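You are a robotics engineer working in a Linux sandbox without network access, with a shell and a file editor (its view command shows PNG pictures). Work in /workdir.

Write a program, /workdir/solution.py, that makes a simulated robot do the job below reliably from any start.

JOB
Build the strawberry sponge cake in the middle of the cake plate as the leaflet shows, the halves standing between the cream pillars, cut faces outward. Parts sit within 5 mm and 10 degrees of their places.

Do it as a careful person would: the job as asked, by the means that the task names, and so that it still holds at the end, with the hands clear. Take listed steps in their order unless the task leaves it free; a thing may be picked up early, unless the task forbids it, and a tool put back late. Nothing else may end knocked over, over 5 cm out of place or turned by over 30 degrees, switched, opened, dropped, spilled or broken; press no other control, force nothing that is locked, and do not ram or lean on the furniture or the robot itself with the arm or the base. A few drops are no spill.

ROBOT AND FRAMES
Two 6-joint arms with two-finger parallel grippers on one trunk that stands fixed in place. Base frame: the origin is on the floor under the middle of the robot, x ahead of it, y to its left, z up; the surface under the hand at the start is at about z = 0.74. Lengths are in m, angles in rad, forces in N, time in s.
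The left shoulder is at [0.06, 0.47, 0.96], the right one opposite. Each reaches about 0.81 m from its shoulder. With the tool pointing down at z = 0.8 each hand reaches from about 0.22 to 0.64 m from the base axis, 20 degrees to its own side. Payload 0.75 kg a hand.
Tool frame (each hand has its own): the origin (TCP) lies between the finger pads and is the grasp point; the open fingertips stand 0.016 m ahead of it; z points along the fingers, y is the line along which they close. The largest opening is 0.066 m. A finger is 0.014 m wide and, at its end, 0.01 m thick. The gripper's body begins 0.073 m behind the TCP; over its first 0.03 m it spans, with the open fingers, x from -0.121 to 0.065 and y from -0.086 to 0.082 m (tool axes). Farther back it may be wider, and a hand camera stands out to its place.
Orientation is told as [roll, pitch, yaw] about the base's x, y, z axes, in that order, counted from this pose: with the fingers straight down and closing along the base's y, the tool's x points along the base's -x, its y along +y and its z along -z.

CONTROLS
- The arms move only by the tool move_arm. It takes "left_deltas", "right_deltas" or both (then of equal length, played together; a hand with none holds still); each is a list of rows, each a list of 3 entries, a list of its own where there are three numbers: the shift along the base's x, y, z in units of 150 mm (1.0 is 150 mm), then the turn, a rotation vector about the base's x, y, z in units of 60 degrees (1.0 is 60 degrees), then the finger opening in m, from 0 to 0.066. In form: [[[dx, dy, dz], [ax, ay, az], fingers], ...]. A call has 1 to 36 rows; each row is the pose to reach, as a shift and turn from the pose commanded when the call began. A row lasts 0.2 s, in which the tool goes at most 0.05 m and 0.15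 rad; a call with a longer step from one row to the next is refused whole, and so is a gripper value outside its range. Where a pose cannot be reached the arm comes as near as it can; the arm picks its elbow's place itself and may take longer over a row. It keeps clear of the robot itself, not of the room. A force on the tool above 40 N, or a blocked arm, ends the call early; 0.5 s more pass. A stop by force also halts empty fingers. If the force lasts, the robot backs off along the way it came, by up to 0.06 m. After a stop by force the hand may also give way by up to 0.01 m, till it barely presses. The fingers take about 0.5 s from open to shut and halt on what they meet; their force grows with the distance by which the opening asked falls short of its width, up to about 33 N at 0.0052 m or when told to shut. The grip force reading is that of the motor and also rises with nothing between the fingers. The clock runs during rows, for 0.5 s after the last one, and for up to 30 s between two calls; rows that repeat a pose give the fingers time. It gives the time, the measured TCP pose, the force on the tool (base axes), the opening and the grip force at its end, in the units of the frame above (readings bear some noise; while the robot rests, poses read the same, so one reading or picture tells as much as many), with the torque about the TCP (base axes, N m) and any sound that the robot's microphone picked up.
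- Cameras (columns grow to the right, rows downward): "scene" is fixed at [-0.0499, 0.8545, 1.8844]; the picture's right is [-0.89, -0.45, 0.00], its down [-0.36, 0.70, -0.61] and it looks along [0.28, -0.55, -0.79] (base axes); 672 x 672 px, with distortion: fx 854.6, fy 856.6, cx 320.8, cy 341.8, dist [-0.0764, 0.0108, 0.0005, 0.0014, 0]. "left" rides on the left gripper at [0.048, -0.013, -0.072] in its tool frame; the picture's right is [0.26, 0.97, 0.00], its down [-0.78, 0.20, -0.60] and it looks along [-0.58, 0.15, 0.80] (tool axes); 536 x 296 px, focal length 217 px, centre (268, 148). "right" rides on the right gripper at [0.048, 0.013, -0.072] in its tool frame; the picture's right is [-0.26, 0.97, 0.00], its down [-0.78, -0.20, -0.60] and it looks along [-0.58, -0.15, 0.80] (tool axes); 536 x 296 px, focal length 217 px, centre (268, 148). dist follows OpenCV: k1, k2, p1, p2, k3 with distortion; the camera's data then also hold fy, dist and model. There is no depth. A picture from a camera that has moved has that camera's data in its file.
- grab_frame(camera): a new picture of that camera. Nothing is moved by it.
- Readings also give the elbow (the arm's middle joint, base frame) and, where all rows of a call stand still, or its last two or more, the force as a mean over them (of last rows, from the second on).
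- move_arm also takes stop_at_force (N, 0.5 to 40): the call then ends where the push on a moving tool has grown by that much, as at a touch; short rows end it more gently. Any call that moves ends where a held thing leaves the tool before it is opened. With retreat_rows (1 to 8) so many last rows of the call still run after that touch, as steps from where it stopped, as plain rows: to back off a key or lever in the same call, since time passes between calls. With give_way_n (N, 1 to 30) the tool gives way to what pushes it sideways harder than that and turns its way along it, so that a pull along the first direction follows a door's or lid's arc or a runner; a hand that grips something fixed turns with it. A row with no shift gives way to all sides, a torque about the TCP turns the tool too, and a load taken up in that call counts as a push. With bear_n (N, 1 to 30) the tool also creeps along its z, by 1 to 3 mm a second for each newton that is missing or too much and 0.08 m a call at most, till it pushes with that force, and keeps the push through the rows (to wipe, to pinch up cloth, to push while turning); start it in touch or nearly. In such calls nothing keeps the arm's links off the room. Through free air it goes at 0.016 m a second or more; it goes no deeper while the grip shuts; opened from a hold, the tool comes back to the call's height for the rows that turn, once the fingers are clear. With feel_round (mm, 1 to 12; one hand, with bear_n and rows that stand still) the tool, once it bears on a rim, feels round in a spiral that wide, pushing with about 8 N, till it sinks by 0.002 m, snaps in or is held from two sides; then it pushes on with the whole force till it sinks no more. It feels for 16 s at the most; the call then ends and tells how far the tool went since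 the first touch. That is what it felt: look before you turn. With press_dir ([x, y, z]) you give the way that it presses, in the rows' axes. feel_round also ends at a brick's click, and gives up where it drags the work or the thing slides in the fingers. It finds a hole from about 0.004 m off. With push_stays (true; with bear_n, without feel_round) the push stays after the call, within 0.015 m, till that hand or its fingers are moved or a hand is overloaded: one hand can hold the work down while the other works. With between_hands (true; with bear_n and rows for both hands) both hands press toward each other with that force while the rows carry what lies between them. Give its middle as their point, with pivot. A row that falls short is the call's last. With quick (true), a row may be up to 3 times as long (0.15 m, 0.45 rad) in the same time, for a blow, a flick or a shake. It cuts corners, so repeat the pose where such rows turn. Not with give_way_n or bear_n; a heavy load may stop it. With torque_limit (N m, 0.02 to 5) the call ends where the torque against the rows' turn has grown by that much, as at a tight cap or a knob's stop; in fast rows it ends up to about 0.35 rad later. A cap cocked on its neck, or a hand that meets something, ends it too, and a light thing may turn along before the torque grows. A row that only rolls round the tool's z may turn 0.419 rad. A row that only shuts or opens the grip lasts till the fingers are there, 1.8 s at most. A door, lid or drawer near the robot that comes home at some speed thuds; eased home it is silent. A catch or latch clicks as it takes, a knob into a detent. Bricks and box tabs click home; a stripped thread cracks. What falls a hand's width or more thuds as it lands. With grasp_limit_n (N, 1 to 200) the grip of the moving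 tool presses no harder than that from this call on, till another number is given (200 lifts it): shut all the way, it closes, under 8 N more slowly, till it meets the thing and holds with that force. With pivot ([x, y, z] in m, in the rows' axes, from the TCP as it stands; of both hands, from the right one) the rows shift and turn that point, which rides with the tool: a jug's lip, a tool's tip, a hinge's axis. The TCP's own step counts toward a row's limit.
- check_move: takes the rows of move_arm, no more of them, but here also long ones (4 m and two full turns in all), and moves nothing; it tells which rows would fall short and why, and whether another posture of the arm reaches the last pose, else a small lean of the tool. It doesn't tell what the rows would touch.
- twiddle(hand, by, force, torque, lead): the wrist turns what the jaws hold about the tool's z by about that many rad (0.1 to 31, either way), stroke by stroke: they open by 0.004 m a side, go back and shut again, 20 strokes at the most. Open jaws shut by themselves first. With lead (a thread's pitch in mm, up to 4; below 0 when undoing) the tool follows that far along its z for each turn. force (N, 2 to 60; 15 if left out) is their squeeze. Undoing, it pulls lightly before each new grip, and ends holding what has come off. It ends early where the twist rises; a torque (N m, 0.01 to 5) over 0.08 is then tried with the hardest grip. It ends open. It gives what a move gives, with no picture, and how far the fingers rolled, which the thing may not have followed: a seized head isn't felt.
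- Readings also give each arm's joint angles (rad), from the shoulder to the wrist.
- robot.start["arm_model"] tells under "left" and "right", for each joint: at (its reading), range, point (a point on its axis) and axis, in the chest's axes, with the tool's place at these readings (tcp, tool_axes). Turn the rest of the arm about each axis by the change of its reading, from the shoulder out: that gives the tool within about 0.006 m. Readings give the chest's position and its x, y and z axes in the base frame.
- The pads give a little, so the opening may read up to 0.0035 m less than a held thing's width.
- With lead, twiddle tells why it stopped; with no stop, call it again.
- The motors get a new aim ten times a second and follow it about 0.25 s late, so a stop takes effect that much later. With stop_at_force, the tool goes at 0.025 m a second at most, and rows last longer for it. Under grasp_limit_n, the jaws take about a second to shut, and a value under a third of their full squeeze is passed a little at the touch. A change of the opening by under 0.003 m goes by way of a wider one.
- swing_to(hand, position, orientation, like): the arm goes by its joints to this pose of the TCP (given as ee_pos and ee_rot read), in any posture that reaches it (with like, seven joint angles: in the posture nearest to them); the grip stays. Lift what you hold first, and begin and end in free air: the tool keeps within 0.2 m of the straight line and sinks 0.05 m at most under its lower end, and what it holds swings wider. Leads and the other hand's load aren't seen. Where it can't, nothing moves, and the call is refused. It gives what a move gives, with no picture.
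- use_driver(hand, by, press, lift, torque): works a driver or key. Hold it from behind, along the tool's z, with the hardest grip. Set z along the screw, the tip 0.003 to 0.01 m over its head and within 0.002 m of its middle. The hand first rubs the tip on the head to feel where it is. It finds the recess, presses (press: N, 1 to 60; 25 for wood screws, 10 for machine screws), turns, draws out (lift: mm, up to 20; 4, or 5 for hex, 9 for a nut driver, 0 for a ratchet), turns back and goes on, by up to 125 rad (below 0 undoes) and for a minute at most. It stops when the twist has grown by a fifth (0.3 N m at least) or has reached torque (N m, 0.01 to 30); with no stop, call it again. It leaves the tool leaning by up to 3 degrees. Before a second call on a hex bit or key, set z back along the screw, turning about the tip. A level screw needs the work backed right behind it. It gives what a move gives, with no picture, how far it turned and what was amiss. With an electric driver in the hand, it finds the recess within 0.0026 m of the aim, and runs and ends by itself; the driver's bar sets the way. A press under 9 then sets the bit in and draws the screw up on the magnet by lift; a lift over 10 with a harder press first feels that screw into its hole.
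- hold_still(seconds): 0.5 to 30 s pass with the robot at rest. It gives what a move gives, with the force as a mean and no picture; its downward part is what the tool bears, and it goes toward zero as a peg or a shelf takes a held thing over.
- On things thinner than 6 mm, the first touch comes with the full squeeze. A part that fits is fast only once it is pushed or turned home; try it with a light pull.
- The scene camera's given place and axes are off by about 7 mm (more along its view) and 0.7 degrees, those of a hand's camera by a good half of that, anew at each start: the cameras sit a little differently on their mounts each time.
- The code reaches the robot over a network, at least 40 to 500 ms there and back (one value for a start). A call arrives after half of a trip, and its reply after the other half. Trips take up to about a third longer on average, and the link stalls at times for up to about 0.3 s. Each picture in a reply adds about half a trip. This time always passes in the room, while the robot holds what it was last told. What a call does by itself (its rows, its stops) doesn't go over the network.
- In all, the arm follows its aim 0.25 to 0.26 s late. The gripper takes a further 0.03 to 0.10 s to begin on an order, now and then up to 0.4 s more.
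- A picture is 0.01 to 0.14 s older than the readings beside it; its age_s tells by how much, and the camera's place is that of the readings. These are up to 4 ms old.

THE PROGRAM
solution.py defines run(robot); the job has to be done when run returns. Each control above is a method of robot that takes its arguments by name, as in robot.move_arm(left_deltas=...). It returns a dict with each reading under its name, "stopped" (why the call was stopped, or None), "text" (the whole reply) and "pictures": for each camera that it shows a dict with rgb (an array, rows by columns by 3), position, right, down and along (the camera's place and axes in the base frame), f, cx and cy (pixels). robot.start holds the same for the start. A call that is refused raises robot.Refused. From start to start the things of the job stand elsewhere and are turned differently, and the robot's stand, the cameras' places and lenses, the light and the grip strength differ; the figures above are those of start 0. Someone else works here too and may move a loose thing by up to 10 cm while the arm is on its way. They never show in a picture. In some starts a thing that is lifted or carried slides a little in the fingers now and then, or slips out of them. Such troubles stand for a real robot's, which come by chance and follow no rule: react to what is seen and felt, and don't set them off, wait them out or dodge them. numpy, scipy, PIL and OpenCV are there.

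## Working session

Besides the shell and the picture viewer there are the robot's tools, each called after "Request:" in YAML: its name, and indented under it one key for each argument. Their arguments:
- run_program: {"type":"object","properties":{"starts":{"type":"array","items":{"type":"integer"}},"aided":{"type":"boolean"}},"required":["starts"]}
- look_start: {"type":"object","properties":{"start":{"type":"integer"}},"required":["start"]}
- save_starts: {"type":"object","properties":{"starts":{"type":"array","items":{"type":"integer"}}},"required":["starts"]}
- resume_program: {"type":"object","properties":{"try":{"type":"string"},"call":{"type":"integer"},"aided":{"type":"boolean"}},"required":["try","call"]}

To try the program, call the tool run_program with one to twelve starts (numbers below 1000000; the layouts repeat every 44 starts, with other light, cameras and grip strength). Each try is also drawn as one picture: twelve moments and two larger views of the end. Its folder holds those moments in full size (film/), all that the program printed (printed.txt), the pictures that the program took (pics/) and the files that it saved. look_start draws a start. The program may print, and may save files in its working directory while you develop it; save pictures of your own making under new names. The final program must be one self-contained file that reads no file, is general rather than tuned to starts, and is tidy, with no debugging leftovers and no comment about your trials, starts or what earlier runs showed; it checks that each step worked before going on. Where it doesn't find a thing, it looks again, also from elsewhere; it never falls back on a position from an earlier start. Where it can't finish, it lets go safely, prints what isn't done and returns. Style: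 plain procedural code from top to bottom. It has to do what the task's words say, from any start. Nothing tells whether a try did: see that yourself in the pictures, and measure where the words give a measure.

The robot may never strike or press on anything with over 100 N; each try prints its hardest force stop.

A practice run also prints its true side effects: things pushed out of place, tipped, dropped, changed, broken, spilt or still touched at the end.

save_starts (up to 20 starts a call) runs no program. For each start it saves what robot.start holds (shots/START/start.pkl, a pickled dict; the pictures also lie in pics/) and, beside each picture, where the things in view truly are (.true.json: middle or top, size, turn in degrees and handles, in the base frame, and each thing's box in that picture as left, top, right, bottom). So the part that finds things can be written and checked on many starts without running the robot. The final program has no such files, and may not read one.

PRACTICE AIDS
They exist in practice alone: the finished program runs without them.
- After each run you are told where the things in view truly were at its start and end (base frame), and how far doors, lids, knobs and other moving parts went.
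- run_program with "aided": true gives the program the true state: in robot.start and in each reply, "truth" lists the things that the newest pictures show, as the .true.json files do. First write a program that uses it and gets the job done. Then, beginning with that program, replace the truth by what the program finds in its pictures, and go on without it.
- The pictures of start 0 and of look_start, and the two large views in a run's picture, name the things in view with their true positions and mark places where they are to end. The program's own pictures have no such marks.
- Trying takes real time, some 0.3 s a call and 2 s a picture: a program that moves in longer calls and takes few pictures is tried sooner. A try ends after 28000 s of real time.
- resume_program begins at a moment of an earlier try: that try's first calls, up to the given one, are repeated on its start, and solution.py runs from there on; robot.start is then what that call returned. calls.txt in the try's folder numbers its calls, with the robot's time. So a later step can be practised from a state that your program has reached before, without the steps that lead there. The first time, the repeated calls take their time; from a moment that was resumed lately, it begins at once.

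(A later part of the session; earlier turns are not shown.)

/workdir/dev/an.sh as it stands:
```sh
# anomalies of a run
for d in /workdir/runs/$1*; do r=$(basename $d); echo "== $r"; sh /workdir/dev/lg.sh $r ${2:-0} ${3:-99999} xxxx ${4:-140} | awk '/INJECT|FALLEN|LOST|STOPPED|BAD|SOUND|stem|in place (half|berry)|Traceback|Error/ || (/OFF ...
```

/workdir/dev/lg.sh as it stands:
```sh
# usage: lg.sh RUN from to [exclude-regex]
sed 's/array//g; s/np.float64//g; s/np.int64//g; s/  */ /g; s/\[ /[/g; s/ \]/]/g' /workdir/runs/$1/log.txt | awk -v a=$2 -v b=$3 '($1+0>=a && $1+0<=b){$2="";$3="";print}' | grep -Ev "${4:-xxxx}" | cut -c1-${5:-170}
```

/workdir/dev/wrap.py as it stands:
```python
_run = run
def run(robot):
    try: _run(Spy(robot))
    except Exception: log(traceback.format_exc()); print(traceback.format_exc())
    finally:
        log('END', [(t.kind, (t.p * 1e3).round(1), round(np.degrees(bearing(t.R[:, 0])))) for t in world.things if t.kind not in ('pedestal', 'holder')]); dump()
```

Request:
run_program:
  starts: [45,49,50,52,53,54,55,57,60,64,65,71]
  aided: true

```text
start 45: the program ran to its end; ended at 1120 s after 655 calls; force stops 0; side effects: none; picture: runs/018_start45/film.png
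truly, at the start (base frame, m): cake plate middle [0.49, -0.031, 0.745], turned 12.0 degrees; pillared sponge middle [0.585, 0.265, 0.806], turned -90.0 degrees; nested sponge middle [0.58, -0.383, 0.797], turned -93.0 degrees; strawberry half middle [0.414, 0.283, 0.76], turned 14.0 degrees; strawberry half middle [0.531, 0.46, 0.756], turned 60.0 degrees; strawberry half middle [0.329, 0.316, 0.756], turned -128.0 degrees; strawberry half middle [0.461, 0.231, 0.76], turned -68.0 degrees; strawberry half middle [0.481, 0.384, 0.76], turned 71.0 degrees; strawberry half middle [0.562, 0.144, 0.76], turned -165.0 degrees; hulled strawberry middle [0.364, -0.485, 0.76], turned -139.0 degrees; hulled strawberry middle [0.378, -0.403, 0.76], turned -46.0 degrees; hulled strawberry middle [0.381, -0.337, 0.76], turned 1.0 degrees; hulled strawberry middle [0.442, -0.472, 0.76], turned 48.0 degrees; hulled strawberry middle [0.444, -0.406, 0.76], turned 95.0 degrees; hulled strawberry middle [0.447, -0.34, 0.76], turned 142.0 degrees; flower pick middle [0.484, 0.166, 0.787], turned -90.0 degrees
truly, at the end (base frame, m): cake plate middle [0.49, -0.031, 0.745], turned 12.0 degrees; pillared sponge middle [0.492, -0.032, 0.782], turned 90.0 degrees; nested sponge middle [0.519, -0.07, 0.837], turned -90.0 degrees; strawberry half middle [0.544, -0.064, 0.796], turned -31.0 degrees; strawberry half middle [0.491, -0.093, 0.796], turned -90.0 degrees; strawberry half middle [0.438, -0.061, 0.796], turned -149.0 degrees; strawberry half middle [0.545, -0.001, 0.796], turned 30.0 degrees; strawberry half middle [0.44, -0.001, 0.796], turned 149.0 degrees; strawberry half middle [0.491, 0.026, 0.796], turned 91.0 degrees; hulled strawberry middle [0.364, -0.485, 0.76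], turned -139.0 degrees; hulled strawberry middle [0.378, -0.403, 0.76], turned -46.0 degrees; hulled strawberry middle [0.381, -0.337, 0.76], turned 1.0 degrees; hulled strawberry middle [0.442, -0.472, 0.76], turned 48.0 degrees; hulled strawberry middle [0.444, -0.406, 0.76], turned 95.0 degrees; flower pick middle [0.484, 0.166, 0.787], turned -90.0 degrees; sugar rose middle [0.415, -0.175, 0.769], turned -77.0 degrees
Not finished: the nested sponge has moved

start 49: the program ran to its end; ended at 1882 s after 1008 calls; force stops 0; side effects: none; picture: runs/018_start49/film.png
truly, at the start (base frame, m): cake plate middle [0.367, 0.014, 0.745], turned 1.0 degrees; pillared sponge middle [0.485, 0.315, 0.806], turned -90.0 degrees; nested sponge middle [0.465, -0.261, 0.797], turned -90.0 degrees; strawberry half middle [0.352, 0.441, 0.76], turned -46.0 degrees; strawberry half middle [0.467, 0.206, 0.76], turned -133.0 degrees; strawberry half middle [0.557, 0.2, 0.76], turned -165.0 degrees; strawberry half middle [0.289, 0.508, 0.756], turned 114.0 degrees; strawberry half middle [0.279, 0.205, 0.76], turned -34.0 degrees; strawberry half middle [0.345, 0.242, 0.76], turned -166.0 degrees; hulled strawberry middle [0.265, -0.355, 0.76], turned -90.0 degrees; hulled strawberry middle [0.265, -0.289, 0.76], turned -43.0 degrees; hulled strawberry middle [0.266, -0.223, 0.76], turned 4.0 degrees; hulled strawberry middle [0.331, -0.356, 0.76], turned 51.0 degrees; hulled strawberry middle [0.331, -0.29, 0.76], turned 98.0 degrees; hulled strawberry middle [0.332, -0.224, 0.76], turned 145.0 degrees; flower pick middle [0.384, 0.216, 0.787], turned -90.0 degrees
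truly, at the end (base frame, m): cake plate middle [0.367, 0.015, 0.745], turned 1.0 degrees; pillared sponge middle [0.367, 0.014, 0.782], turned 150.0 degrees; nested sponge middle [0.366, 0.015, 0.837], turned -90.0 degrees; strawberry half middle [0.367, 0.078, 0.796], turned 91.0 degrees; strawberry half middle [0.419, 0.043, 0.796], turned 30.0 degrees; strawberry half middle [0.316, 0.042, 0.796], turned 150.0 degrees; hulled strawberry middle [0.339, -0.033, 0.86], turned -90.0 degrees; hulled strawberry middle [0.312, 0.015, 0.86], turned -43.0 degrees; hulled strawberry middle [0.394, -0.034, 0.86], turned 4.0 degrees; hulled strawberry middle [0.395, 0.065, 0.86], turned 36.0 degrees; hulled strawberry middle [0.423, 0.015, 0.86], turned 69.0 degrees; hulled strawberry middle [0.338, 0.062, 0.86], turned 76.0 degrees; flower pick middle [0.338, 0.19, 0.755], turned -28.0 degrees; sugar rose middle [0.371, 0.355, 0.757], turned 12.0 degrees; filling tray middle [0.41, 0.315, 0.757], turned -90.0 degrees; topping tray middle [0.39, -0.261, 0.757], turned -90.0 degrees
Not finished: the pick cannot be gripped and brought to its place

start 50: the program ran to its end; ended at 2023 s after 1125 calls; force stops 0; side effects: none; picture: runs/018_start50/film.png
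truly, at the start (base frame, m): cake plate middle [0.489, -0.058, 0.745], turned -2.0 degrees; pillared sponge middle [0.618, 0.251, 0.806], turned -91.0 degrees; nested sponge middle [0.622, -0.346, 0.797], turned -93.0 degrees; strawberry half middle [0.61, 0.136, 0.76], turned -98.0 degrees; strawberry half middle [0.458, 0.301, 0.76], turned -166.0 degrees; strawberry half middle [0.556, 0.135, 0.76], turned 134.0 degrees; strawberry half middle [0.452, 0.242, 0.76], turned 31.0 degrees; strawberry half middle [0.401, 0.377, 0.76], turned -132.0 degrees; strawberry half middle [0.519, 0.474, 0.756], turned 87.0 degrees; hulled strawberry middle [0.417, -0.43, 0.76], turned -93.0 degrees; hulled strawberry middle [0.434, -0.369, 0.76], turned 6.0 degrees; hulled strawberry middle [0.424, -0.298, 0.76], turned 1.0 degrees; hulled strawberry middle [0.483, -0.418, 0.76], turned -117.0 degrees; hulled strawberry middle [0.486, -0.368, 0.76], turned 95.0 degrees; hulled strawberry middle [0.505, -0.294, 0.76], turned -123.0 degrees; flower pick middle [0.514, 0.154, 0.787], turned -91.0 degrees
truly, at the end (base frame, m): cake plate middle [0.489, -0.058, 0.745], turned -2.0 degrees; pillared sponge middle [0.49, -0.057, 0.782], turned 29.0 degrees; nested sponge middle [0.49, -0.058, 0.837], turned -90.0 degrees; hulled strawberry middle [0.462, -0.105, 0.86], turned -94.0 degrees; hulled strawberry middle [0.517, -0.107, 0.86], turned 6.0 degrees; hulled strawberry middle [0.435, -0.057, 0.86], turned 1.0 degrees; hulled strawberry middle [0.546, -0.058, 0.86], turned -124.0 degrees; hulled strawberry middle [0.461, -0.011, 0.86], turned 107.0 degrees; hulled strawberry middle [0.517, -0.01, 0.86], turned -138.0 degrees; sugar rose middle [0.488, -0.058, 0.873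], turned 15.0 degrees; topping tray middle [0.547, -0.342, 0.757], turned -93.0 degrees

start 52: the program ran to its end; ended at 1588 s after 966 calls; force stops 0; side effects: none; picture: runs/018_start52/film.png
truly, at the start (base frame, m): cake plate middle [0.483, -0.058, 0.745], turned 3.0 degrees; pillared sponge middle [0.585, 0.215, 0.806], turned -90.0 degrees; nested sponge middle [0.568, -0.369, 0.797], turned -89.0 degrees; strawberry half middle [0.528, 0.375, 0.756], turned 96.0 degrees; strawberry half middle [0.422, 0.282, 0.76], turned 72.0 degrees; strawberry half middle [0.318, 0.131, 0.756], turned -172.0 degrees; strawberry half middle [0.442, 0.109, 0.76], turned 129.0 degrees; strawberry half middle [0.494, 0.322, 0.76], turned -84.0 degrees; strawberry half middle [0.561, 0.333, 0.76], turned 68.0 degrees; hulled strawberry middle [0.369, -0.466, 0.76], turned -89.0 degrees; hulled strawberry middle [0.369, -0.4, 0.76], turned -42.0 degrees; hulled strawberry middle [0.368, -0.334, 0.76], turned 5.0 degrees; hulled strawberry middle [0.435, -0.465, 0.76], turned 52.0 degrees; hulled strawberry middle [0.435, -0.399, 0.76], turned 99.0 degrees; hulled strawberry middle [0.434, -0.333, 0.76], turned 146.0 degrees; flower pick middle [0.484, 0.116, 0.787], turned -90.0 degrees
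truly, at the end (base frame, m): cake plate middle [0.483, -0.058, 0.745], turned 3.0 degrees; pillared sponge middle [0.454, -0.021, 0.782], turned 90.0 degrees; nested sponge middle [0.568, -0.369, 0.797], turned -89.0 degrees; strawberry half middle [0.413, 0.15, 0.752], turned 75.0 degrees; strawberry half middle [0.454, -0.084, 0.796], turned -90.0 degrees; strawberry half middle [0.507, 0.009, 0.796], turned 30.0 degrees; strawberry half middle [0.402, 0.011, 0.796], turned 151.0 degrees; strawberry half middle [0.508, -0.052, 0.796], turned -30.0 degrees; strawberry half middle [0.403, -0.053, 0.796], turned -150.0 degrees; hulled strawberry middle [0.369, -0.466, 0.76], turned -89.0 degrees; hulled strawberry middle [0.369, -0.4, 0.76], turned -42.0 degrees; hulled strawberry middle [0.368, -0.334, 0.76], turned 5.0 degrees; hulled strawberry middle [0.435, -0.465, 0.76], turned 52.0 degrees; hulled strawberry middle [0.435, -0.399, 0.76], turned 99.0 degrees; hulled strawberry middle [0.434, -0.333, 0.76], turned 146.0 degrees; flower pick middle [0.5, 0.115, 0.787], turned -87.0 degrees
Not finished: the half cannot be gripped and brought to its place

start 53: the program ran to its end; ended at 1447 s after 785 calls; force stops 0; side effects: none; picture: runs/018_start53/film.png
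truly, at the start (base frame, m): cake plate middle [0.498, 0.092, 0.745], turned 1.0 degrees; pillared sponge middle [0.585, 0.365, 0.806], turned -90.0 degrees; nested sponge middle [0.572, -0.236, 0.797], turned -86.0 degrees; strawberry half middle [0.36, 0.568, 0.756], turned -48.0 degrees; strawberry half middle [0.398, 0.313, 0.76], turned 18.0 degrees; strawberry half middle [0.536, 0.545, 0.756], turned 69.0 degrees; strawberry half middle [0.316, 0.307, 0.756], turned -89.0 degrees; strawberry half middle [0.362, 0.457, 0.76], turned 168.0 degrees; strawberry half middle [0.477, 0.551, 0.756], turned 176.0 degrees; hulled strawberry middle [0.378, -0.343, 0.76], turned -86.0 degrees; hulled strawberry middle [0.374, -0.277, 0.76], turned -39.0 degrees; hulled strawberry middle [0.37, -0.211, 0.76], turned 8.0 degrees; hulled strawberry middle [0.444, -0.339, 0.76], turned 55.0 degrees; hulled strawberry middle [0.44, -0.273, 0.76], turned 102.0 degrees; hulled strawberry middle [0.436, -0.208, 0.76], turned 149.0 degrees; flower pick middle [0.484, 0.266, 0.787], turned -90.0 degrees
truly, at the end (base frame, m): cake plate middle [0.498, 0.092, 0.745], turned 1.0 degrees; pillared sponge middle [0.498, 0.091, 0.782], turned 149.0 degrees; nested sponge middle [0.498, 0.092, 0.837], turned -91.0 degrees; strawberry half middle [0.498, 0.154, 0.796], turned 89.0 degrees; strawberry half middle [0.443, 0.121, 0.796], turned 151.0 degrees; hulled strawberry middle [0.554, 0.09, 0.86], turned -72.0 degrees; hulled strawberry middle [0.526, 0.139, 0.86], turned -40.0 degrees; hulled strawberry middle [0.472, 0.14, 0.86], turned 2.0 degrees; hulled strawberry middle [0.47, 0.044, 0.86], turned 86.0 degrees; hulled strawberry middle [0.442, 0.093, 0.86], turned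 59.0 degrees; flower pick middle [0.498, 0.092, 0.831], turned -80.0 degrees; sugar rose middle [0.498, 0.092, 0.873], turned -62.0 degrees; filling tray middle [0.51, 0.365, 0.757], turned -90.0 degrees

start 54: the program ran to its end; ended at 1878 s after 880 calls; force stops 0; side effects: none; picture: runs/018_start54/film.png
truly, at the start (base frame, m): cake plate middle [0.457, 0.016, 0.745], turned 5.0 degrees; pillared sponge middle [0.585, 0.315, 0.806], turned -90.0 degrees; nested sponge middle [0.563, -0.322, 0.797], turned -90.0 degrees; strawberry half middle [0.312, 0.253, 0.756], turned 48.0 degrees; strawberry half middle [0.356, 0.212, 0.76], turned 165.0 degrees; strawberry half middle [0.358, 0.337, 0.76], turned -96.0 degrees; strawberry half middle [0.357, 0.413, 0.76], turned -160.0 degrees; strawberry half middle [0.397, 0.203, 0.76], turned -58.0 degrees; strawberry half middle [0.315, 0.361, 0.756], turned -26.0 degrees; hulled strawberry middle [0.362, -0.415, 0.76], turned -90.0 degrees; hulled strawberry middle [0.378, -0.354, 0.76], turned 133.0 degrees; hulled strawberry middle [0.363, -0.283, 0.76], turned 4.0 degrees; hulled strawberry middle [0.428, -0.416, 0.76], turned 51.0 degrees; hulled strawberry middle [0.429, -0.35, 0.76], turned 98.0 degrees; hulled strawberry middle [0.429, -0.284, 0.76], turned 145.0 degrees; flower pick middle [0.484, 0.215, 0.787], turned -90.0 degrees
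truly, at the end (base frame, m): cake plate middle [0.458, 0.016, 0.745], turned 5.0 degrees; pillared sponge middle [0.46, 0.017, 0.782], turned 30.0 degrees; nested sponge middle [0.459, 0.016, 0.837], turned -90.0 degrees; strawberry half middle [0.404, 0.048, 0.796], turned 150.0 degrees; strawberry half middle [0.461, 0.08, 0.796], turned 90.0 degrees; hulled strawberry middle [0.403, 0.018, 0.86], turned -90.0 degrees; hulled strawberry middle [0.43, -0.032, 0.86], turned 133.0 degrees; hulled strawberry middle [0.488, 0.066, 0.86], turned -40.0 degrees; hulled strawberry middle [0.516, 0.016, 0.86], turned 35.0 degrees; hulled strawberry middle [0.487, -0.031, 0.86], turned 98.0 degrees; hulled strawberry middle [0.432, 0.064, 0.86], turned 111.0 degrees; flower pick middle [0.458, 0.016, 0.831], turned -88.0 degrees; sugar rose middle [0.459, 0.016, 0.873], turned -103.0 degrees; topping tray middle [0.488, -0.322, 0.757], turned -90.0 degrees; filling tray middle [0.509, 0.315, 0.757], turned -90.0 degrees

start 55: the program ran to its end; ended at 1204 s after 705 calls; force stops 0; side effects: none; picture: runs/018_start55/film.png
truly, at the start (base frame, m): cake plate middle [0.42, 0.01, 0.745], turned 0.0 degrees; pillared sponge middle [0.535, 0.315, 0.806], turned -90.0 degrees; nested sponge middle [0.535, -0.295, 0.797], turned -90.0 degrees; strawberry half middle [0.269, 0.304, 0.756], turned 35.0 degrees; strawberry half middle [0.457, 0.431, 0.76], turned 44.0 degrees; strawberry half middle [0.279, 0.373, 0.756], turned 173.0 degrees; strawberry half middle [0.341, 0.503, 0.756], turned -118.0 degrees; strawberry half middle [0.335, 0.229, 0.76], turned -175.0 degrees; strawberry half middle [0.604, 0.118, 0.756], turned -26.0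 degrees; hulled strawberry middle [0.329, -0.405, 0.76], turned 43.0 degrees; hulled strawberry middle [0.335, -0.324, 0.76], turned -43.0 degrees; hulled strawberry middle [0.335, -0.258, 0.76], turned 4.0 degrees; hulled strawberry middle [0.401, -0.39, 0.76], turned 51.0 degrees; hulled strawberry middle [0.401, -0.324, 0.76], turned 98.0 degrees; hulled strawberry middle [0.401, -0.258, 0.76], turned 145.0 degrees; flower pick middle [0.434, 0.216, 0.787], turned -90.0 degrees
truly, at the end (base frame, m): cake plate middle [0.42, 0.01, 0.745], turned 0.0 degrees; pillared sponge middle [0.419, 0.011, 0.782], turned 149.0 degrees; nested sponge middle [0.535, -0.295, 0.797], turned -90.0 degrees; strawberry half middle [0.382, 0.304, 0.752], turned 85.0 degrees; strawberry half middle [0.471, -0.02, 0.796], turned -32.0 degrees; strawberry half middle [0.365, 0.042, 0.796], turned 150.0 degrees; strawberry half middle [0.421, 0.072, 0.796], turned 89.0 degrees; strawberry half middle [0.475, 0.04, 0.796], turned 29.0 degrees; strawberry half middle [0.418, -0.051, 0.796], turned -91.0 degrees; hulled strawberry middle [0.329, -0.405, 0.76], turned 43.0 degrees; hulled strawberry middle [0.335, -0.324, 0.76], turned -43.0 degrees; hulled strawberry middle [0.335, -0.258, 0.76], turned 4.0 degrees; hulled strawberry middle [0.401, -0.39, 0.76], turned 51.0 degrees; hulled strawberry middle [0.401, -0.324, 0.76], turned 98.0 degrees; hulled strawberry middle [0.401, -0.258, 0.76], turned 145.0 degrees; flower pick middle [0.441, 0.211, 0.787], turned -89.0 degrees
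Not finished: the half cannot be gripped and brought to its place

start 57: the program ran to its end; ended at 1382 s after 706 calls; force stops 0; side effects: none; picture: runs/018_start57/film.png
truly, at the start (base frame, m): cake plate middle [0.462, 0.049, 0.745], turned 0.0 degrees; pillared sponge middle [0.585, 0.315, 0.806], turned -90.0 degrees; nested sponge middle [0.585, -0.295, 0.797], turned -90.0 degrees; strawberry half middle [0.437, 0.209, 0.76], turned 79.0 degrees; strawberry half middle [0.459, 0.427, 0.76], turned 176.0 degrees; strawberry half middle [0.579, 0.48, 0.756], turned -87.0 degrees; strawberry half middle [0.605, 0.137, 0.756], turned 0.0 degrees; strawberry half middle [0.423, 0.26, 0.76], turned 136.0 degrees; strawberry half middle [0.389, 0.409, 0.76], turned -156.0 degrees; hulled strawberry middle [0.385, -0.39, 0.76], turned -90.0 degrees; hulled strawberry middle [0.385, -0.324, 0.76], turned -43.0 degrees; hulled strawberry middle [0.385, -0.258, 0.76], turned 4.0 degrees; hulled strawberry middle [0.451, -0.39, 0.76], turned 51.0 degrees; hulled strawberry middle [0.451, -0.324, 0.76], turned 98.0 degrees; hulled strawberry middle [0.452, -0.241, 0.76], turned -125.0 degrees; flower pick middle [0.484, 0.216, 0.787], turned -90.0 degrees
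truly, at the end (base frame, m): cake plate middle [0.462, 0.049, 0.745], turned 0.0 degrees; pillared sponge middle [0.464, 0.05, 0.782], turned 31.0 degrees; nested sponge middle [0.464, 0.047, 0.837], turned -88.0 degrees; hulled strawberry middle [0.434, 0.095, 0.86], turned -88.0 degrees; hulled strawberry middle [0.408, 0.046, 0.86], turned -56.0 degrees; hulled strawberry middle [0.491, 0.097, 0.86], turned -39.0 degrees; hulled strawberry middle [0.437, -0.004, 0.86], turned 52.0 degrees; hulled strawberry middle [0.52, 0.048, 0.86], turned 69.0 degrees; hulled strawberry middle [0.495, 0.0, 0.86], turned -138.0 degrees; flower pick middle [0.41, 0.07, 0.85], turned -95.0 degrees; sugar rose middle [0.337, -0.16, 0.759], turned 117.0 degrees; filling tray middle [0.51, 0.315, 0.757], turned -90.0 degrees; topping tray middle [0.51, -0.295, 0.757], turned -90.0 degrees
Not finished: the pick cannot be gripped and brought to its place

start 60: the program ran to its end; ended at 1980 s after 936 calls; force stops 0; side effects: none; picture: runs/018_start60/film.png
truly, at the start (base frame, m): cake plate middle [0.426, -0.096, 0.745], turned 0.0 degrees; pillared sponge middle [0.566, 0.211, 0.806], turned -88.0 degrees; nested sponge middle [0.573, -0.389, 0.797], turned -91.0 degrees; strawberry half middle [0.552, 0.102, 0.76], turned 72.0 degrees; strawberry half middle [0.452, 0.22, 0.76], turned -11.0 degrees; strawberry half middle [0.459, 0.172, 0.76], turned -139.0 degrees; strawberry half middle [0.336, 0.259, 0.76], turned 161.0 degrees; strawberry half middle [0.386, 0.395, 0.756], turned 113.0 degrees; strawberry half middle [0.342, 0.078, 0.76], turned 74.0 degrees; hulled strawberry middle [0.371, -0.48, 0.76], turned -91.0 degrees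; hulled strawberry middle [0.372, -0.414, 0.76], turned -44.0 degrees; hulled strawberry middle [0.374, -0.348, 0.76], turned 3.0 degrees; hulled strawberry middle [0.437, -0.481, 0.76], turned 50.0 degrees; hulled strawberry middle [0.438, -0.415, 0.76], turned 97.0 degrees; hulled strawberry middle [0.44, -0.349, 0.76], turned 144.0 degrees; flower pick middle [0.468, 0.108, 0.787], turned -88.0 degrees
truly, at the end (base frame, m): cake plate middle [0.426, -0.096, 0.745], turned 0.0 degrees; pillared sponge middle [0.425, -0.095, 0.782], turned 149.0 degrees; nested sponge middle [0.423, -0.094, 0.837], turned -90.0 degrees; strawberry half middle [0.424, -0.156, 0.796], turned -89.0 degrees; hulled strawberry middle [0.395, -0.047, 0.86], turned -92.0 degrees; hulled strawberry middle [0.395, -0.144, 0.86], turned -21.0 degrees; hulled strawberry middle [0.367, -0.095, 0.86], turned 3.0 degrees; hulled strawberry middle [0.451, -0.047, 0.86], turned 50.0 degrees; hulled strawberry middle [0.479, -0.094, 0.86], turned 97.0 degrees; hulled strawberry middle [0.451, -0.143, 0.86], turned 144.0 degrees; sugar rose middle [0.423, -0.094, 0.873], turned -169.0 degrees; topping tray middle [0.498, -0.388, 0.757], turned -91.0 degrees

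start 64: the program ran to its end; ended at 1945 s after 999 calls; force stops 0; side effects: none; picture: runs/018_start64/film.png
truly, at the start (base frame, m): cake plate middle [0.497, 0.104, 0.745], turned 4.0 degrees; pillared sponge middle [0.585, 0.415, 0.806], turned -90.0 degrees; nested sponge middle [0.571, -0.244, 0.797], turned -94.0 degrees; strawberry half middle [0.482, 0.384, 0.76], turned -18.0 degrees; strawberry half middle [0.32, 0.474, 0.756], turned -56.0 degrees; strawberry half middle [0.661, 0.182, 0.756], turned -15.0 degrees; strawberry half middle [0.572, 0.288, 0.76], turned 133.0 degrees; strawberry half middle [0.389, 0.459, 0.76], turned -175.0 degrees; strawberry half middle [0.548, 0.62, 0.756], turned 63.0 degrees; hulled strawberry middle [0.365, -0.326, 0.76], turned -94.0 degrees; hulled strawberry middle [0.369, -0.26, 0.76], turned -47.0 degrees; hulled strawberry middle [0.374, -0.194, 0.76], turned 0.0 degrees; hulled strawberry middle [0.431, -0.33, 0.76], turned 47.0 degrees; hulled strawberry middle [0.435, -0.264, 0.76], turned 94.0 degrees; hulled strawberry middle [0.439, -0.199, 0.76], turned 141.0 degrees; flower pick middle [0.484, 0.316, 0.787], turned -90.0 degrees
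truly, at the end (base frame, m): cake plate middle [0.497, 0.104, 0.745], turned 4.0 degrees; pillared sponge middle [0.5, 0.104, 0.782], turned 150.0 degrees; nested sponge middle [0.5, 0.103, 0.837], turned -91.0 degrees; strawberry half middle [0.446, 0.136, 0.796], turned 150.0 degrees; strawberry half middle [0.498, 0.167, 0.796], turned 91.0 degrees; hulled strawberry middle [0.445, 0.104, 0.86], turned -139.0 degrees; hulled strawberry middle [0.555, 0.101, 0.86], turned -48.0 degrees; hulled strawberry middle [0.472, 0.054, 0.86], turned -30.0 degrees; hulled strawberry middle [0.53, 0.15, 0.86], turned 48.0 degrees; hulled strawberry middle [0.474, 0.153, 0.86], turned 146.0 degrees; flower pick middle [0.499, 0.103, 0.831], turned 79.0 degrees; sugar rose middle [0.5, 0.103, 0.873], turned -164.0 degrees; filling tray middle [0.51, 0.415, 0.757], turned -90.0 degrees

start 65: the program ran to its end; ended at 4600 s after 3030 calls; force stops 0; side effects: sc pick on the floor; picture: runs/018_start65/film.png
truly, at the start (base frame, m): cake plate middle [0.536, -0.025, 0.745], turned 6.0 degrees; pillared sponge middle [0.635, 0.265, 0.806], turned -90.0 degrees; nested sponge middle [0.623, -0.338, 0.797], turned -86.0 degrees; strawberry half middle [0.445, 0.442, 0.756], turned 152.0 degrees; strawberry half middle [0.459, 0.151, 0.76], turned -151.0 degrees; strawberry half middle [0.484, 0.372, 0.76], turned 26.0 degrees; strawberry half middle [0.392, 0.46, 0.756], turned -37.0 degrees; strawberry half middle [0.518, 0.206, 0.76], turned -25.0 degrees; strawberry half middle [0.655, 0.439, 0.756], turned -138.0 degrees; hulled strawberry middle [0.431, -0.448, 0.76], turned -86.0 degrees; hulled strawberry middle [0.426, -0.382,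 0.76], turned -39.0 degrees; hulled strawberry middle [0.421, -0.316, 0.76], turned 8.0 degrees; hulled strawberry middle [0.497, -0.443, 0.76], turned 55.0 degrees; hulled strawberry middle [0.484, -0.358, 0.76], turned 93.0 degrees; hulled strawberry middle [0.486, -0.311, 0.76], turned 149.0 degrees; flower pick middle [0.534, 0.166, 0.787], turned -90.0 degrees
truly, at the end (base frame, m): cake plate middle [0.537, -0.026, 0.745], turned 7.0 degrees; pillared sponge middle [0.503, 0.011, 0.782], turned -151.0 degrees; nested sponge middle [0.623, -0.338, 0.797], turned -86.0 degrees; strawberry half middle [0.541, -0.021, 0.796], turned -27.0 degrees; strawberry half middle [0.501, -0.038, 0.796], turned -94.0 degrees; strawberry half middle [0.54, 0.032, 0.796], turned 28.0 degrees; strawberry half middle [0.501, 0.061, 0.796], turned 86.0 degrees; strawberry half middle [0.518, 0.207, 0.76], turned -25.0 degrees; strawberry half middle [0.461, -0.011, 0.796], turned -155.0 degrees; hulled strawberry middle [0.431, -0.448, 0.76], turned -86.0 degrees; hulled strawberry middle [0.426, -0.382, 0.76], turned -39.0 degrees; hulled strawberry middle [0.421, -0.316, 0.76], turned 8.0 degrees; hulled strawberry middle [0.497, -0.443, 0.76], turned 55.0 degrees; hulled strawberry middle [0.484, -0.358, 0.76], turned 93.0 degrees; hulled strawberry middle [0.486, -0.311, 0.76], turned 149.0 degrees; sugar rose middle [0.416, -0.24, 0.763], turned 23.0 degrees
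Not finished: the half does not stay in place

start 71: the program ran to its end; ended at 1568 s after 911 calls; force stops 0; side effects: none; picture: runs/018_start71/film.png
truly, at the start (base frame, m): cake plate middle [0.473, 0.024, 0.745], turned -1.0 degrees; pillared sponge middle [0.535, 0.365, 0.806], turned -90.0 degrees; nested sponge middle [0.53, -0.267, 0.797], turned -88.0 degrees; strawberry half middle [0.305, 0.345, 0.76], turned 66.0 degrees; strawberry half middle [0.326, 0.434, 0.76], turned 81.0 degrees; strawberry half middle [0.386, 0.52, 0.756], turned -107.0 degrees; strawberry half middle [0.528, 0.254, 0.76], turned -47.0 degrees; strawberry half middle [0.4, 0.419, 0.76], turned 99.0 degrees; strawberry half middle [0.597, 0.17, 0.756], turned -120.0 degrees; hulled strawberry middle [0.334, -0.369, 0.76], turned -88.0 degrees; hulled strawberry middle [0.332, -0.303, 0.76], turned -41.0 degrees; hulled strawberry middle [0.329, -0.237, 0.76], turned 6.0 degrees; hulled strawberry middle [0.4, -0.367, 0.76], turned 53.0 degrees; hulled strawberry middle [0.398, -0.301, 0.76], turned 100.0 degrees; hulled strawberry middle [0.395, -0.235, 0.76], turned 147.0 degrees; flower pick middle [0.434, 0.266, 0.787], turned -90.0 degrees
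truly, at the end (base frame, m): cake plate middle [0.473, 0.024, 0.745], turned -1.0 degrees; pillared sponge middle [0.473, 0.024, 0.782], turned 150.0 degrees; nested sponge middle [0.471, 0.025, 0.837], turned -89.0 degrees; hulled strawberry middle [0.443, 0.075, 0.86], turned -133.0 degrees; hulled strawberry middle [0.415, 0.026, 0.86], turned -71.0 degrees; hulled strawberry middle [0.444, -0.025, 0.86], turned 7.0 degrees; hulled strawberry middle [0.497, 0.073, 0.86], turned -7.0 degrees; hulled strawberry middle [0.499, -0.024, 0.86], turned 85.0 degrees; hulled strawberry middle [0.526, 0.026, 0.86], turned 101.0 degrees; flower pick middle [0.471, 0.026, 0.831], turned 85.0 degrees; sugar rose middle [0.471, 0.025, 0.873], turned 132.0 degrees; filling tray middle [0.46, 0.365, 0.757], turned -90.0 degrees; topping tray middle [0.455, -0.27, 0.757], turned -88.0 degrees
```

```bash
cd /workdir; for s in 45 49 52 55 57; do sh dev/an.sh 018_start$s | grep -v "OFFSET\|stem" | cut -c1-110; done; sh dev/lg.sh 018_start45 700 860 "counts|MARK" 150
```

```text
== 018_start45
172.8   INJECTED DROP pillared sponge 15 18 [485.4 -30.5 893.1]
177.8   BAD GRIP 0.0
177.8   LOST the pillared sponge is not held as it should be
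188.6   FALLEN [491.1 -32.4 750.] tilt 2.9
794.0   in place half [0.29, 0.09, 0.28, 0.42, 0.39, 0.49]
818.4   INJECTED DROP nested sponge 12 15 [514.1 -66. 901.1]
822.6   BAD GRIP 0.0
822.6   LOST the nested sponge is not held as it should be
833.1   FALLEN [491.4 -22.7 814.1] tilt 1.1
838.5   LOST the nested sponge has moved
850.6   LOST the nested sponge has moved
861.9   LOST the nested sponge has moved
874.3   LOST the nested sponge has moved
886.1   LOST the nested sponge has moved
897.4   LOST the nested sponge has moved
910.0   LOST the nested sponge has moved
921.5   LOST the nested sponge has moved
934.0   LOST the nested sponge has moved
945.2   LOST the nested sponge has moved
957.9   LOST the nested sponge has moved
970.4   LOST the nested sponge has moved
982.9   LOST the nested sponge has moved
995.0   LOST the nested sponge has moved
1007.3   LOST the nested sponge has moved
1019.8   LOST the nested sponge has moved
1032.4   LOST the nested sponge has moved
1044.0   LOST the nested sponge has moved
1055.8   LOST the nested sponge has moved
1068.3   LOST the nested sponge has moved
1079.6   LOST the nested sponge has moved
1091.2   LOST the nested sponge has moved
1102.9   LOST the nested sponge has moved
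1115.3   LOST the nested sponge has moved
== 018_start49
223.8   INJECTED DROP pillared sponge 3 18 [482.6 317.6 906.2]
228.2   BAD GRIP 0.0001
228.2   LOST the pillared sponge is not held as it should be
246.8   FALLEN [482.5 319.9 774.] tilt 2.0
692.0   in place half [0.28, 0.38, 0.32, 0.56, 0.38, 0.48]
736.0   INJECTED DROP nested sponge 9 13 [410.3 -46.2 899.]
741.2   BAD GRIP 0.0001
741.2   LOST the nested sponge is not held as it should be
800.8   FALLEN [449.3 -50.2 785.5] tilt 36.1
865.0   in place half [0.09, 0.32, 0.29, 0.49, 0.84, 0.78]
928.2   in place half [0.09, 0.32, 0.29, 0.49, 0.59, 0.72]
1000.3   INJECTED DROP berry 7 13 [392.6 -126.4 893.7]
1006.9   BAD GRIP 0.0
1006.9   LOST the berry is not held as it should be
1383.3   LOST the berry does not go into its place
1494.8   LOST the berry has moved
1524.0   LOST the fingers cannot get round the berry
1648.7   LOST the fingers cannot get round the berry
1727.7   INJECTED DROP pick 8 11 [384.5 52.8 987.7]
1733.4   BAD GRIP 0.0
1733.4   LOST the pick is not held as it should be
== 018_start52
156.5   INJECTED DROP pillared sponge 8 17 [548.1 67.9 913.2]
160.9   BAD GRIP 0.0003
160.9   LOST the pillared sponge is not held as it should be
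177.9   FALLEN [548.7 66.7 761.4] tilt 10.0
572.7   INJECTED DROP half 4 18 [524.2 359.8 868.6]
578.4   BAD GRIP 0.0
578.4   LOST the half is not held as it should be
1354.0   STOPPED stopped in row 4 (left hand): the held thing left the tool; the commanded pose is now the mea
1356.5   BAD GRIP 0.0
1356.5   LOST the half is not held as it should be
1419.4   stock [0, 0, 1, 0]
== 018_start55
343.5   INJECTED DROP half 11 17 [437. 116.7 888.5]
349.6   BAD GRIP 0.0
349.6   LOST the half is not held as it should be
978.0   STOPPED stopped in row 4 (left hand): the held thing left the tool; the commanded pose is now the meas
979.2   BAD GRIP 0.0
979.2   LOST the half is not held as it should be
== 018_start57
179.8   INJECTED DROP pillared sponge 13 17 [455.1 44. 910.7]
184.3   BAD GRIP 0.0002
184.3   LOST the pillared sponge is not held as it should be
196.8   FALLEN [458.4 41.7 750.] tilt 2.9
646.8   in place half [0.47, 0.30, 0.16, 0.65, 0.24, 0.40]
687.2   INJECTED DROP nested sponge 12 16 [499.3 -19. 899.5]
691.8   BAD GRIP 0.0
691.8   LOST the nested sponge is not held as it should be
711.9   FALLEN [514.6 -75.3 779.1] tilt 30.5
792.6   in place half [0.37, 0.45, 0.13, 0.51, 0.26, 0.39]
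1164.1   INJECTED DROP pick 8 10 [457. 57. 987.3]
1170.9   BAD GRIP 0.0001
1170.9   LOST the pick is not held as it should be
1283.6   BAD GRIP 0.0
1283.6   LOST the pick is not held as it should be
704.2   unturned 0.47 0.47
704.2   other 0.47 0.37 -0.5861684841633625
704.2   examine right half 0.47 [-0.8 0.2 0.] tilt 0
704.2   OFFSET 0.17
704.2   plan pillared sponge right 1.9 [466.3 -4.2 750.] [491.2 -31.9 750.] None
713.9   confirm 0.200
719.0   grasp right pillared sponge miss [-0.3 1.3 4.1] tilt 15 h 63 [-0.1 0.1 -0.1] [-0.2 1.4 1.2]
727.7   put miss [-2.9 -1.6 -8.4] gap 50.2 50.2 tilt 15 [-0.2 1.4 1.2] [-0.9 -1.1 -0.3] [1.1 2.3 1.4]
737.2   sight right [('pla', ([-0.1, -0.1]), (0.0)), ('pil', ([3.9, 2.6]), (120.0))]
737.2   OFFSET 0.96
737.2   plan pillared sponge right 0.8 [495.1 -29.3 750.] [491.1 -32. 750.] None
741.5   confirm 0.200
746.6   grasp right pillared sponge miss [1.5 -0.5 2.2] tilt 15 h 58 [-0.1 0.2 -2.9] [0.2 0.3 -3.1]
754.7   put miss [-0.8 0.6 -5.1] gap 51.7 51.7 tilt 15 [0.2 0.3 -3.1] [-0.8 0.4 0.2] [0.2 -0.2 -1.8]
764.6   sight right [('pla', ([0.1, 0.1]), (0.0)), ('pil', ([1.5, -0.7]), (119.5))]
764.6   OFFSET 0.32
764.6   in place pillared sponge ['0.32']
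770.2   unturned 0.43 0.43
770.2   other 0.43 0.44 0.9950700291162106
770.2   examine right half 0.43 [1.2 0.5 0.] tilt 0
774.7   unturned 0.50 0.50
774.7   examine right half 0.50 [0.2 -1.2 0.] tilt 0
779.6   unturned 0.57 0.57
779.6   examine right half 0.57 [-1.8 -2.2 0.] tilt 0
784.5   unturned 0.57 0.57
784.5   examine right half 0.57 [-1.1 0.3 0.] tilt 0
789.2   unturned 0.45 0.45
789.2   other 0.45 0.31 -0.9741440988662077
789.2   examine right half 0.45 [-1.4 -1.9 0.] tilt 0
794.0   unturned 0.38 0.38
794.0   other 0.38 0.30 0.9637195000913775
794.0   examine right half 0.38 [0.8 1.5 0.] tilt 0
794.0   in place half ['0.29', '0.09', '0.28', '0.42', '0.39', '0.49']
794.0   in place pillared sponge ['0.32']
794.0   plan nested sponge right 0.9 [579.3 -384.9 774.] [491.9 -32.3 814.] None
803.2   sight right [('nes', ([0.4, 0.2]), (-2.7))]
803.2   plan nested sponge right 0.9 [579.7 -384.7 774.] [491.9 -32.3 814.] None
807.2   confirm 0.200
812.1   grasp right nested sponge miss [0.5 -1.2 1.5] tilt 15 h 50 [1.1 -0.2 -0.8] [-0.1 0.2 -0.2]
818.4   INJECTED DROP nested sponge 12 15 [514.1 -66. 901.1]
822.6   BAD GRIP 0.0
822.6   LOST the nested sponge is not held as it should be
833.1   sight right [('nes', ([-1.7, 5.7]), (-0.5))]
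833.1   FALLEN [491.4 -22.7 814.1] tilt 1.1
833.1   plan nested sponge right 1.1 [491.4 -22.7 814.] [578.8 -385.2 774.] None
838.5   confirm 0.022
838.5   LOST the nested sponge has moved
838.5   plan nested sponge right 1.1 [491.4 -22.7 814.] [578.8 -385.2 774.] None
845.9   sight right [('pla', ([-0.2, -0.]), (0.0)), ('pil', ([-1.3, 0.6]), (119.5)), ('nes', ([0.2, -0.4]), (-0.3))]
845.9   plan nested sponge right 1.1 [491.5 -23.1 814.] [578.8 -385.2 774.] None
850.6   confirm 0.026
850.6   LOST the nested sponge has moved
850.6   plan nested sponge right 1.1 [491.5 -23.1 814.] [578.8 -385.2 774.] None
857.2   sight right [('pla', ([0.1, -0.2]), (0.0)), ('pil', ([0.1, -0.3]), (119.5)), ('nes', ([-0.1, -0.2]), (-0.4))]
857.2   plan nested sponge right 1.1 [491.4 -23.3 814.] [578.8 -385.2 774.] None
```

```bash
cd /workdir; ls; ls src dev; wc -l src/*.py; cat dev/mk.sh dev/mkd.sh
```

```text
dev
pics
runs
shots
solution.py
src
start0
view
dev:
an.sh
arm0.py
base0.py
bundle.py
c1.py
c2.py
c3.py
cal0.pkl
cal1.pkl
cal12.pkl
cal_006_start49.pkl
cal_006_start5.pkl
cal_006_start93.pkl
collect.py
drop.py
e1.py
e2.py
e3.py
e4.py
e5.py
ed.py
ev.py
f1.py
geo.py
hook.py
i1.py
i10.py
i11.py
i2.py
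i3.py
i4.py
i5.py
i6.py
i7.py
i8.py
i9.py
j1.py
j10.py
j11.py
j12.py
j13.py
j14.py
j15.py
j2.py
j3.py
j4.py
j5.py
j6.py
j7.py
j8.py
j9.py
kin.py
l1.py
l2.py
lay.py
lg.sh
m1.py
mk.sh
mkd.sh
mock.py
mont.py
off.py
old
overview.py
p1.py
p2.py
p3.py
p4.py
p5.py
plot.py
rect.py
shots.py
sight12.pkl
simjob.py
simplan.py
simrose.py
t_rose.py
wrap.py

src:
10_head.py
15_kinds.py
20_room.py
30_motion.py
40_camera.py
50_parts.py
55_look.py
57_find.py
60_plan.py
70_carry.py
80_job.py
90_run.py
  173 src/10_head.py
  103 src/15_kinds.py
   74 src/20_room.py
  121 src/30_motion.py
  221 src/40_camera.py
  145 src/50_parts.py
   87 src/55_look.py
  229 src/57_find.py
  153 src/60_plan.py
  187 src/70_carry.py
  214 src/80_job.py
   39 src/90_run.py
 1746 total
# usage: mk.sh [test file that replaces run]
cd /workdir; cat src/*.py $1 dev/hook.py dev/wrap.py > solution.py; python3 -m pyflakes solution.py 2>/dev/null | grep -v redefinition; python3 -c "compile(open('solution.py').read(),'s','exec')"
cd /workdir; cat src/*.py dev/hook.py dev/drop.py dev/wrap.py > solution.py; python3 -m pyflakes solution.py 2>/dev/null | grep -v redefinition; python3 -c "compile(open('solution.py').read(),'s','exec')"
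```

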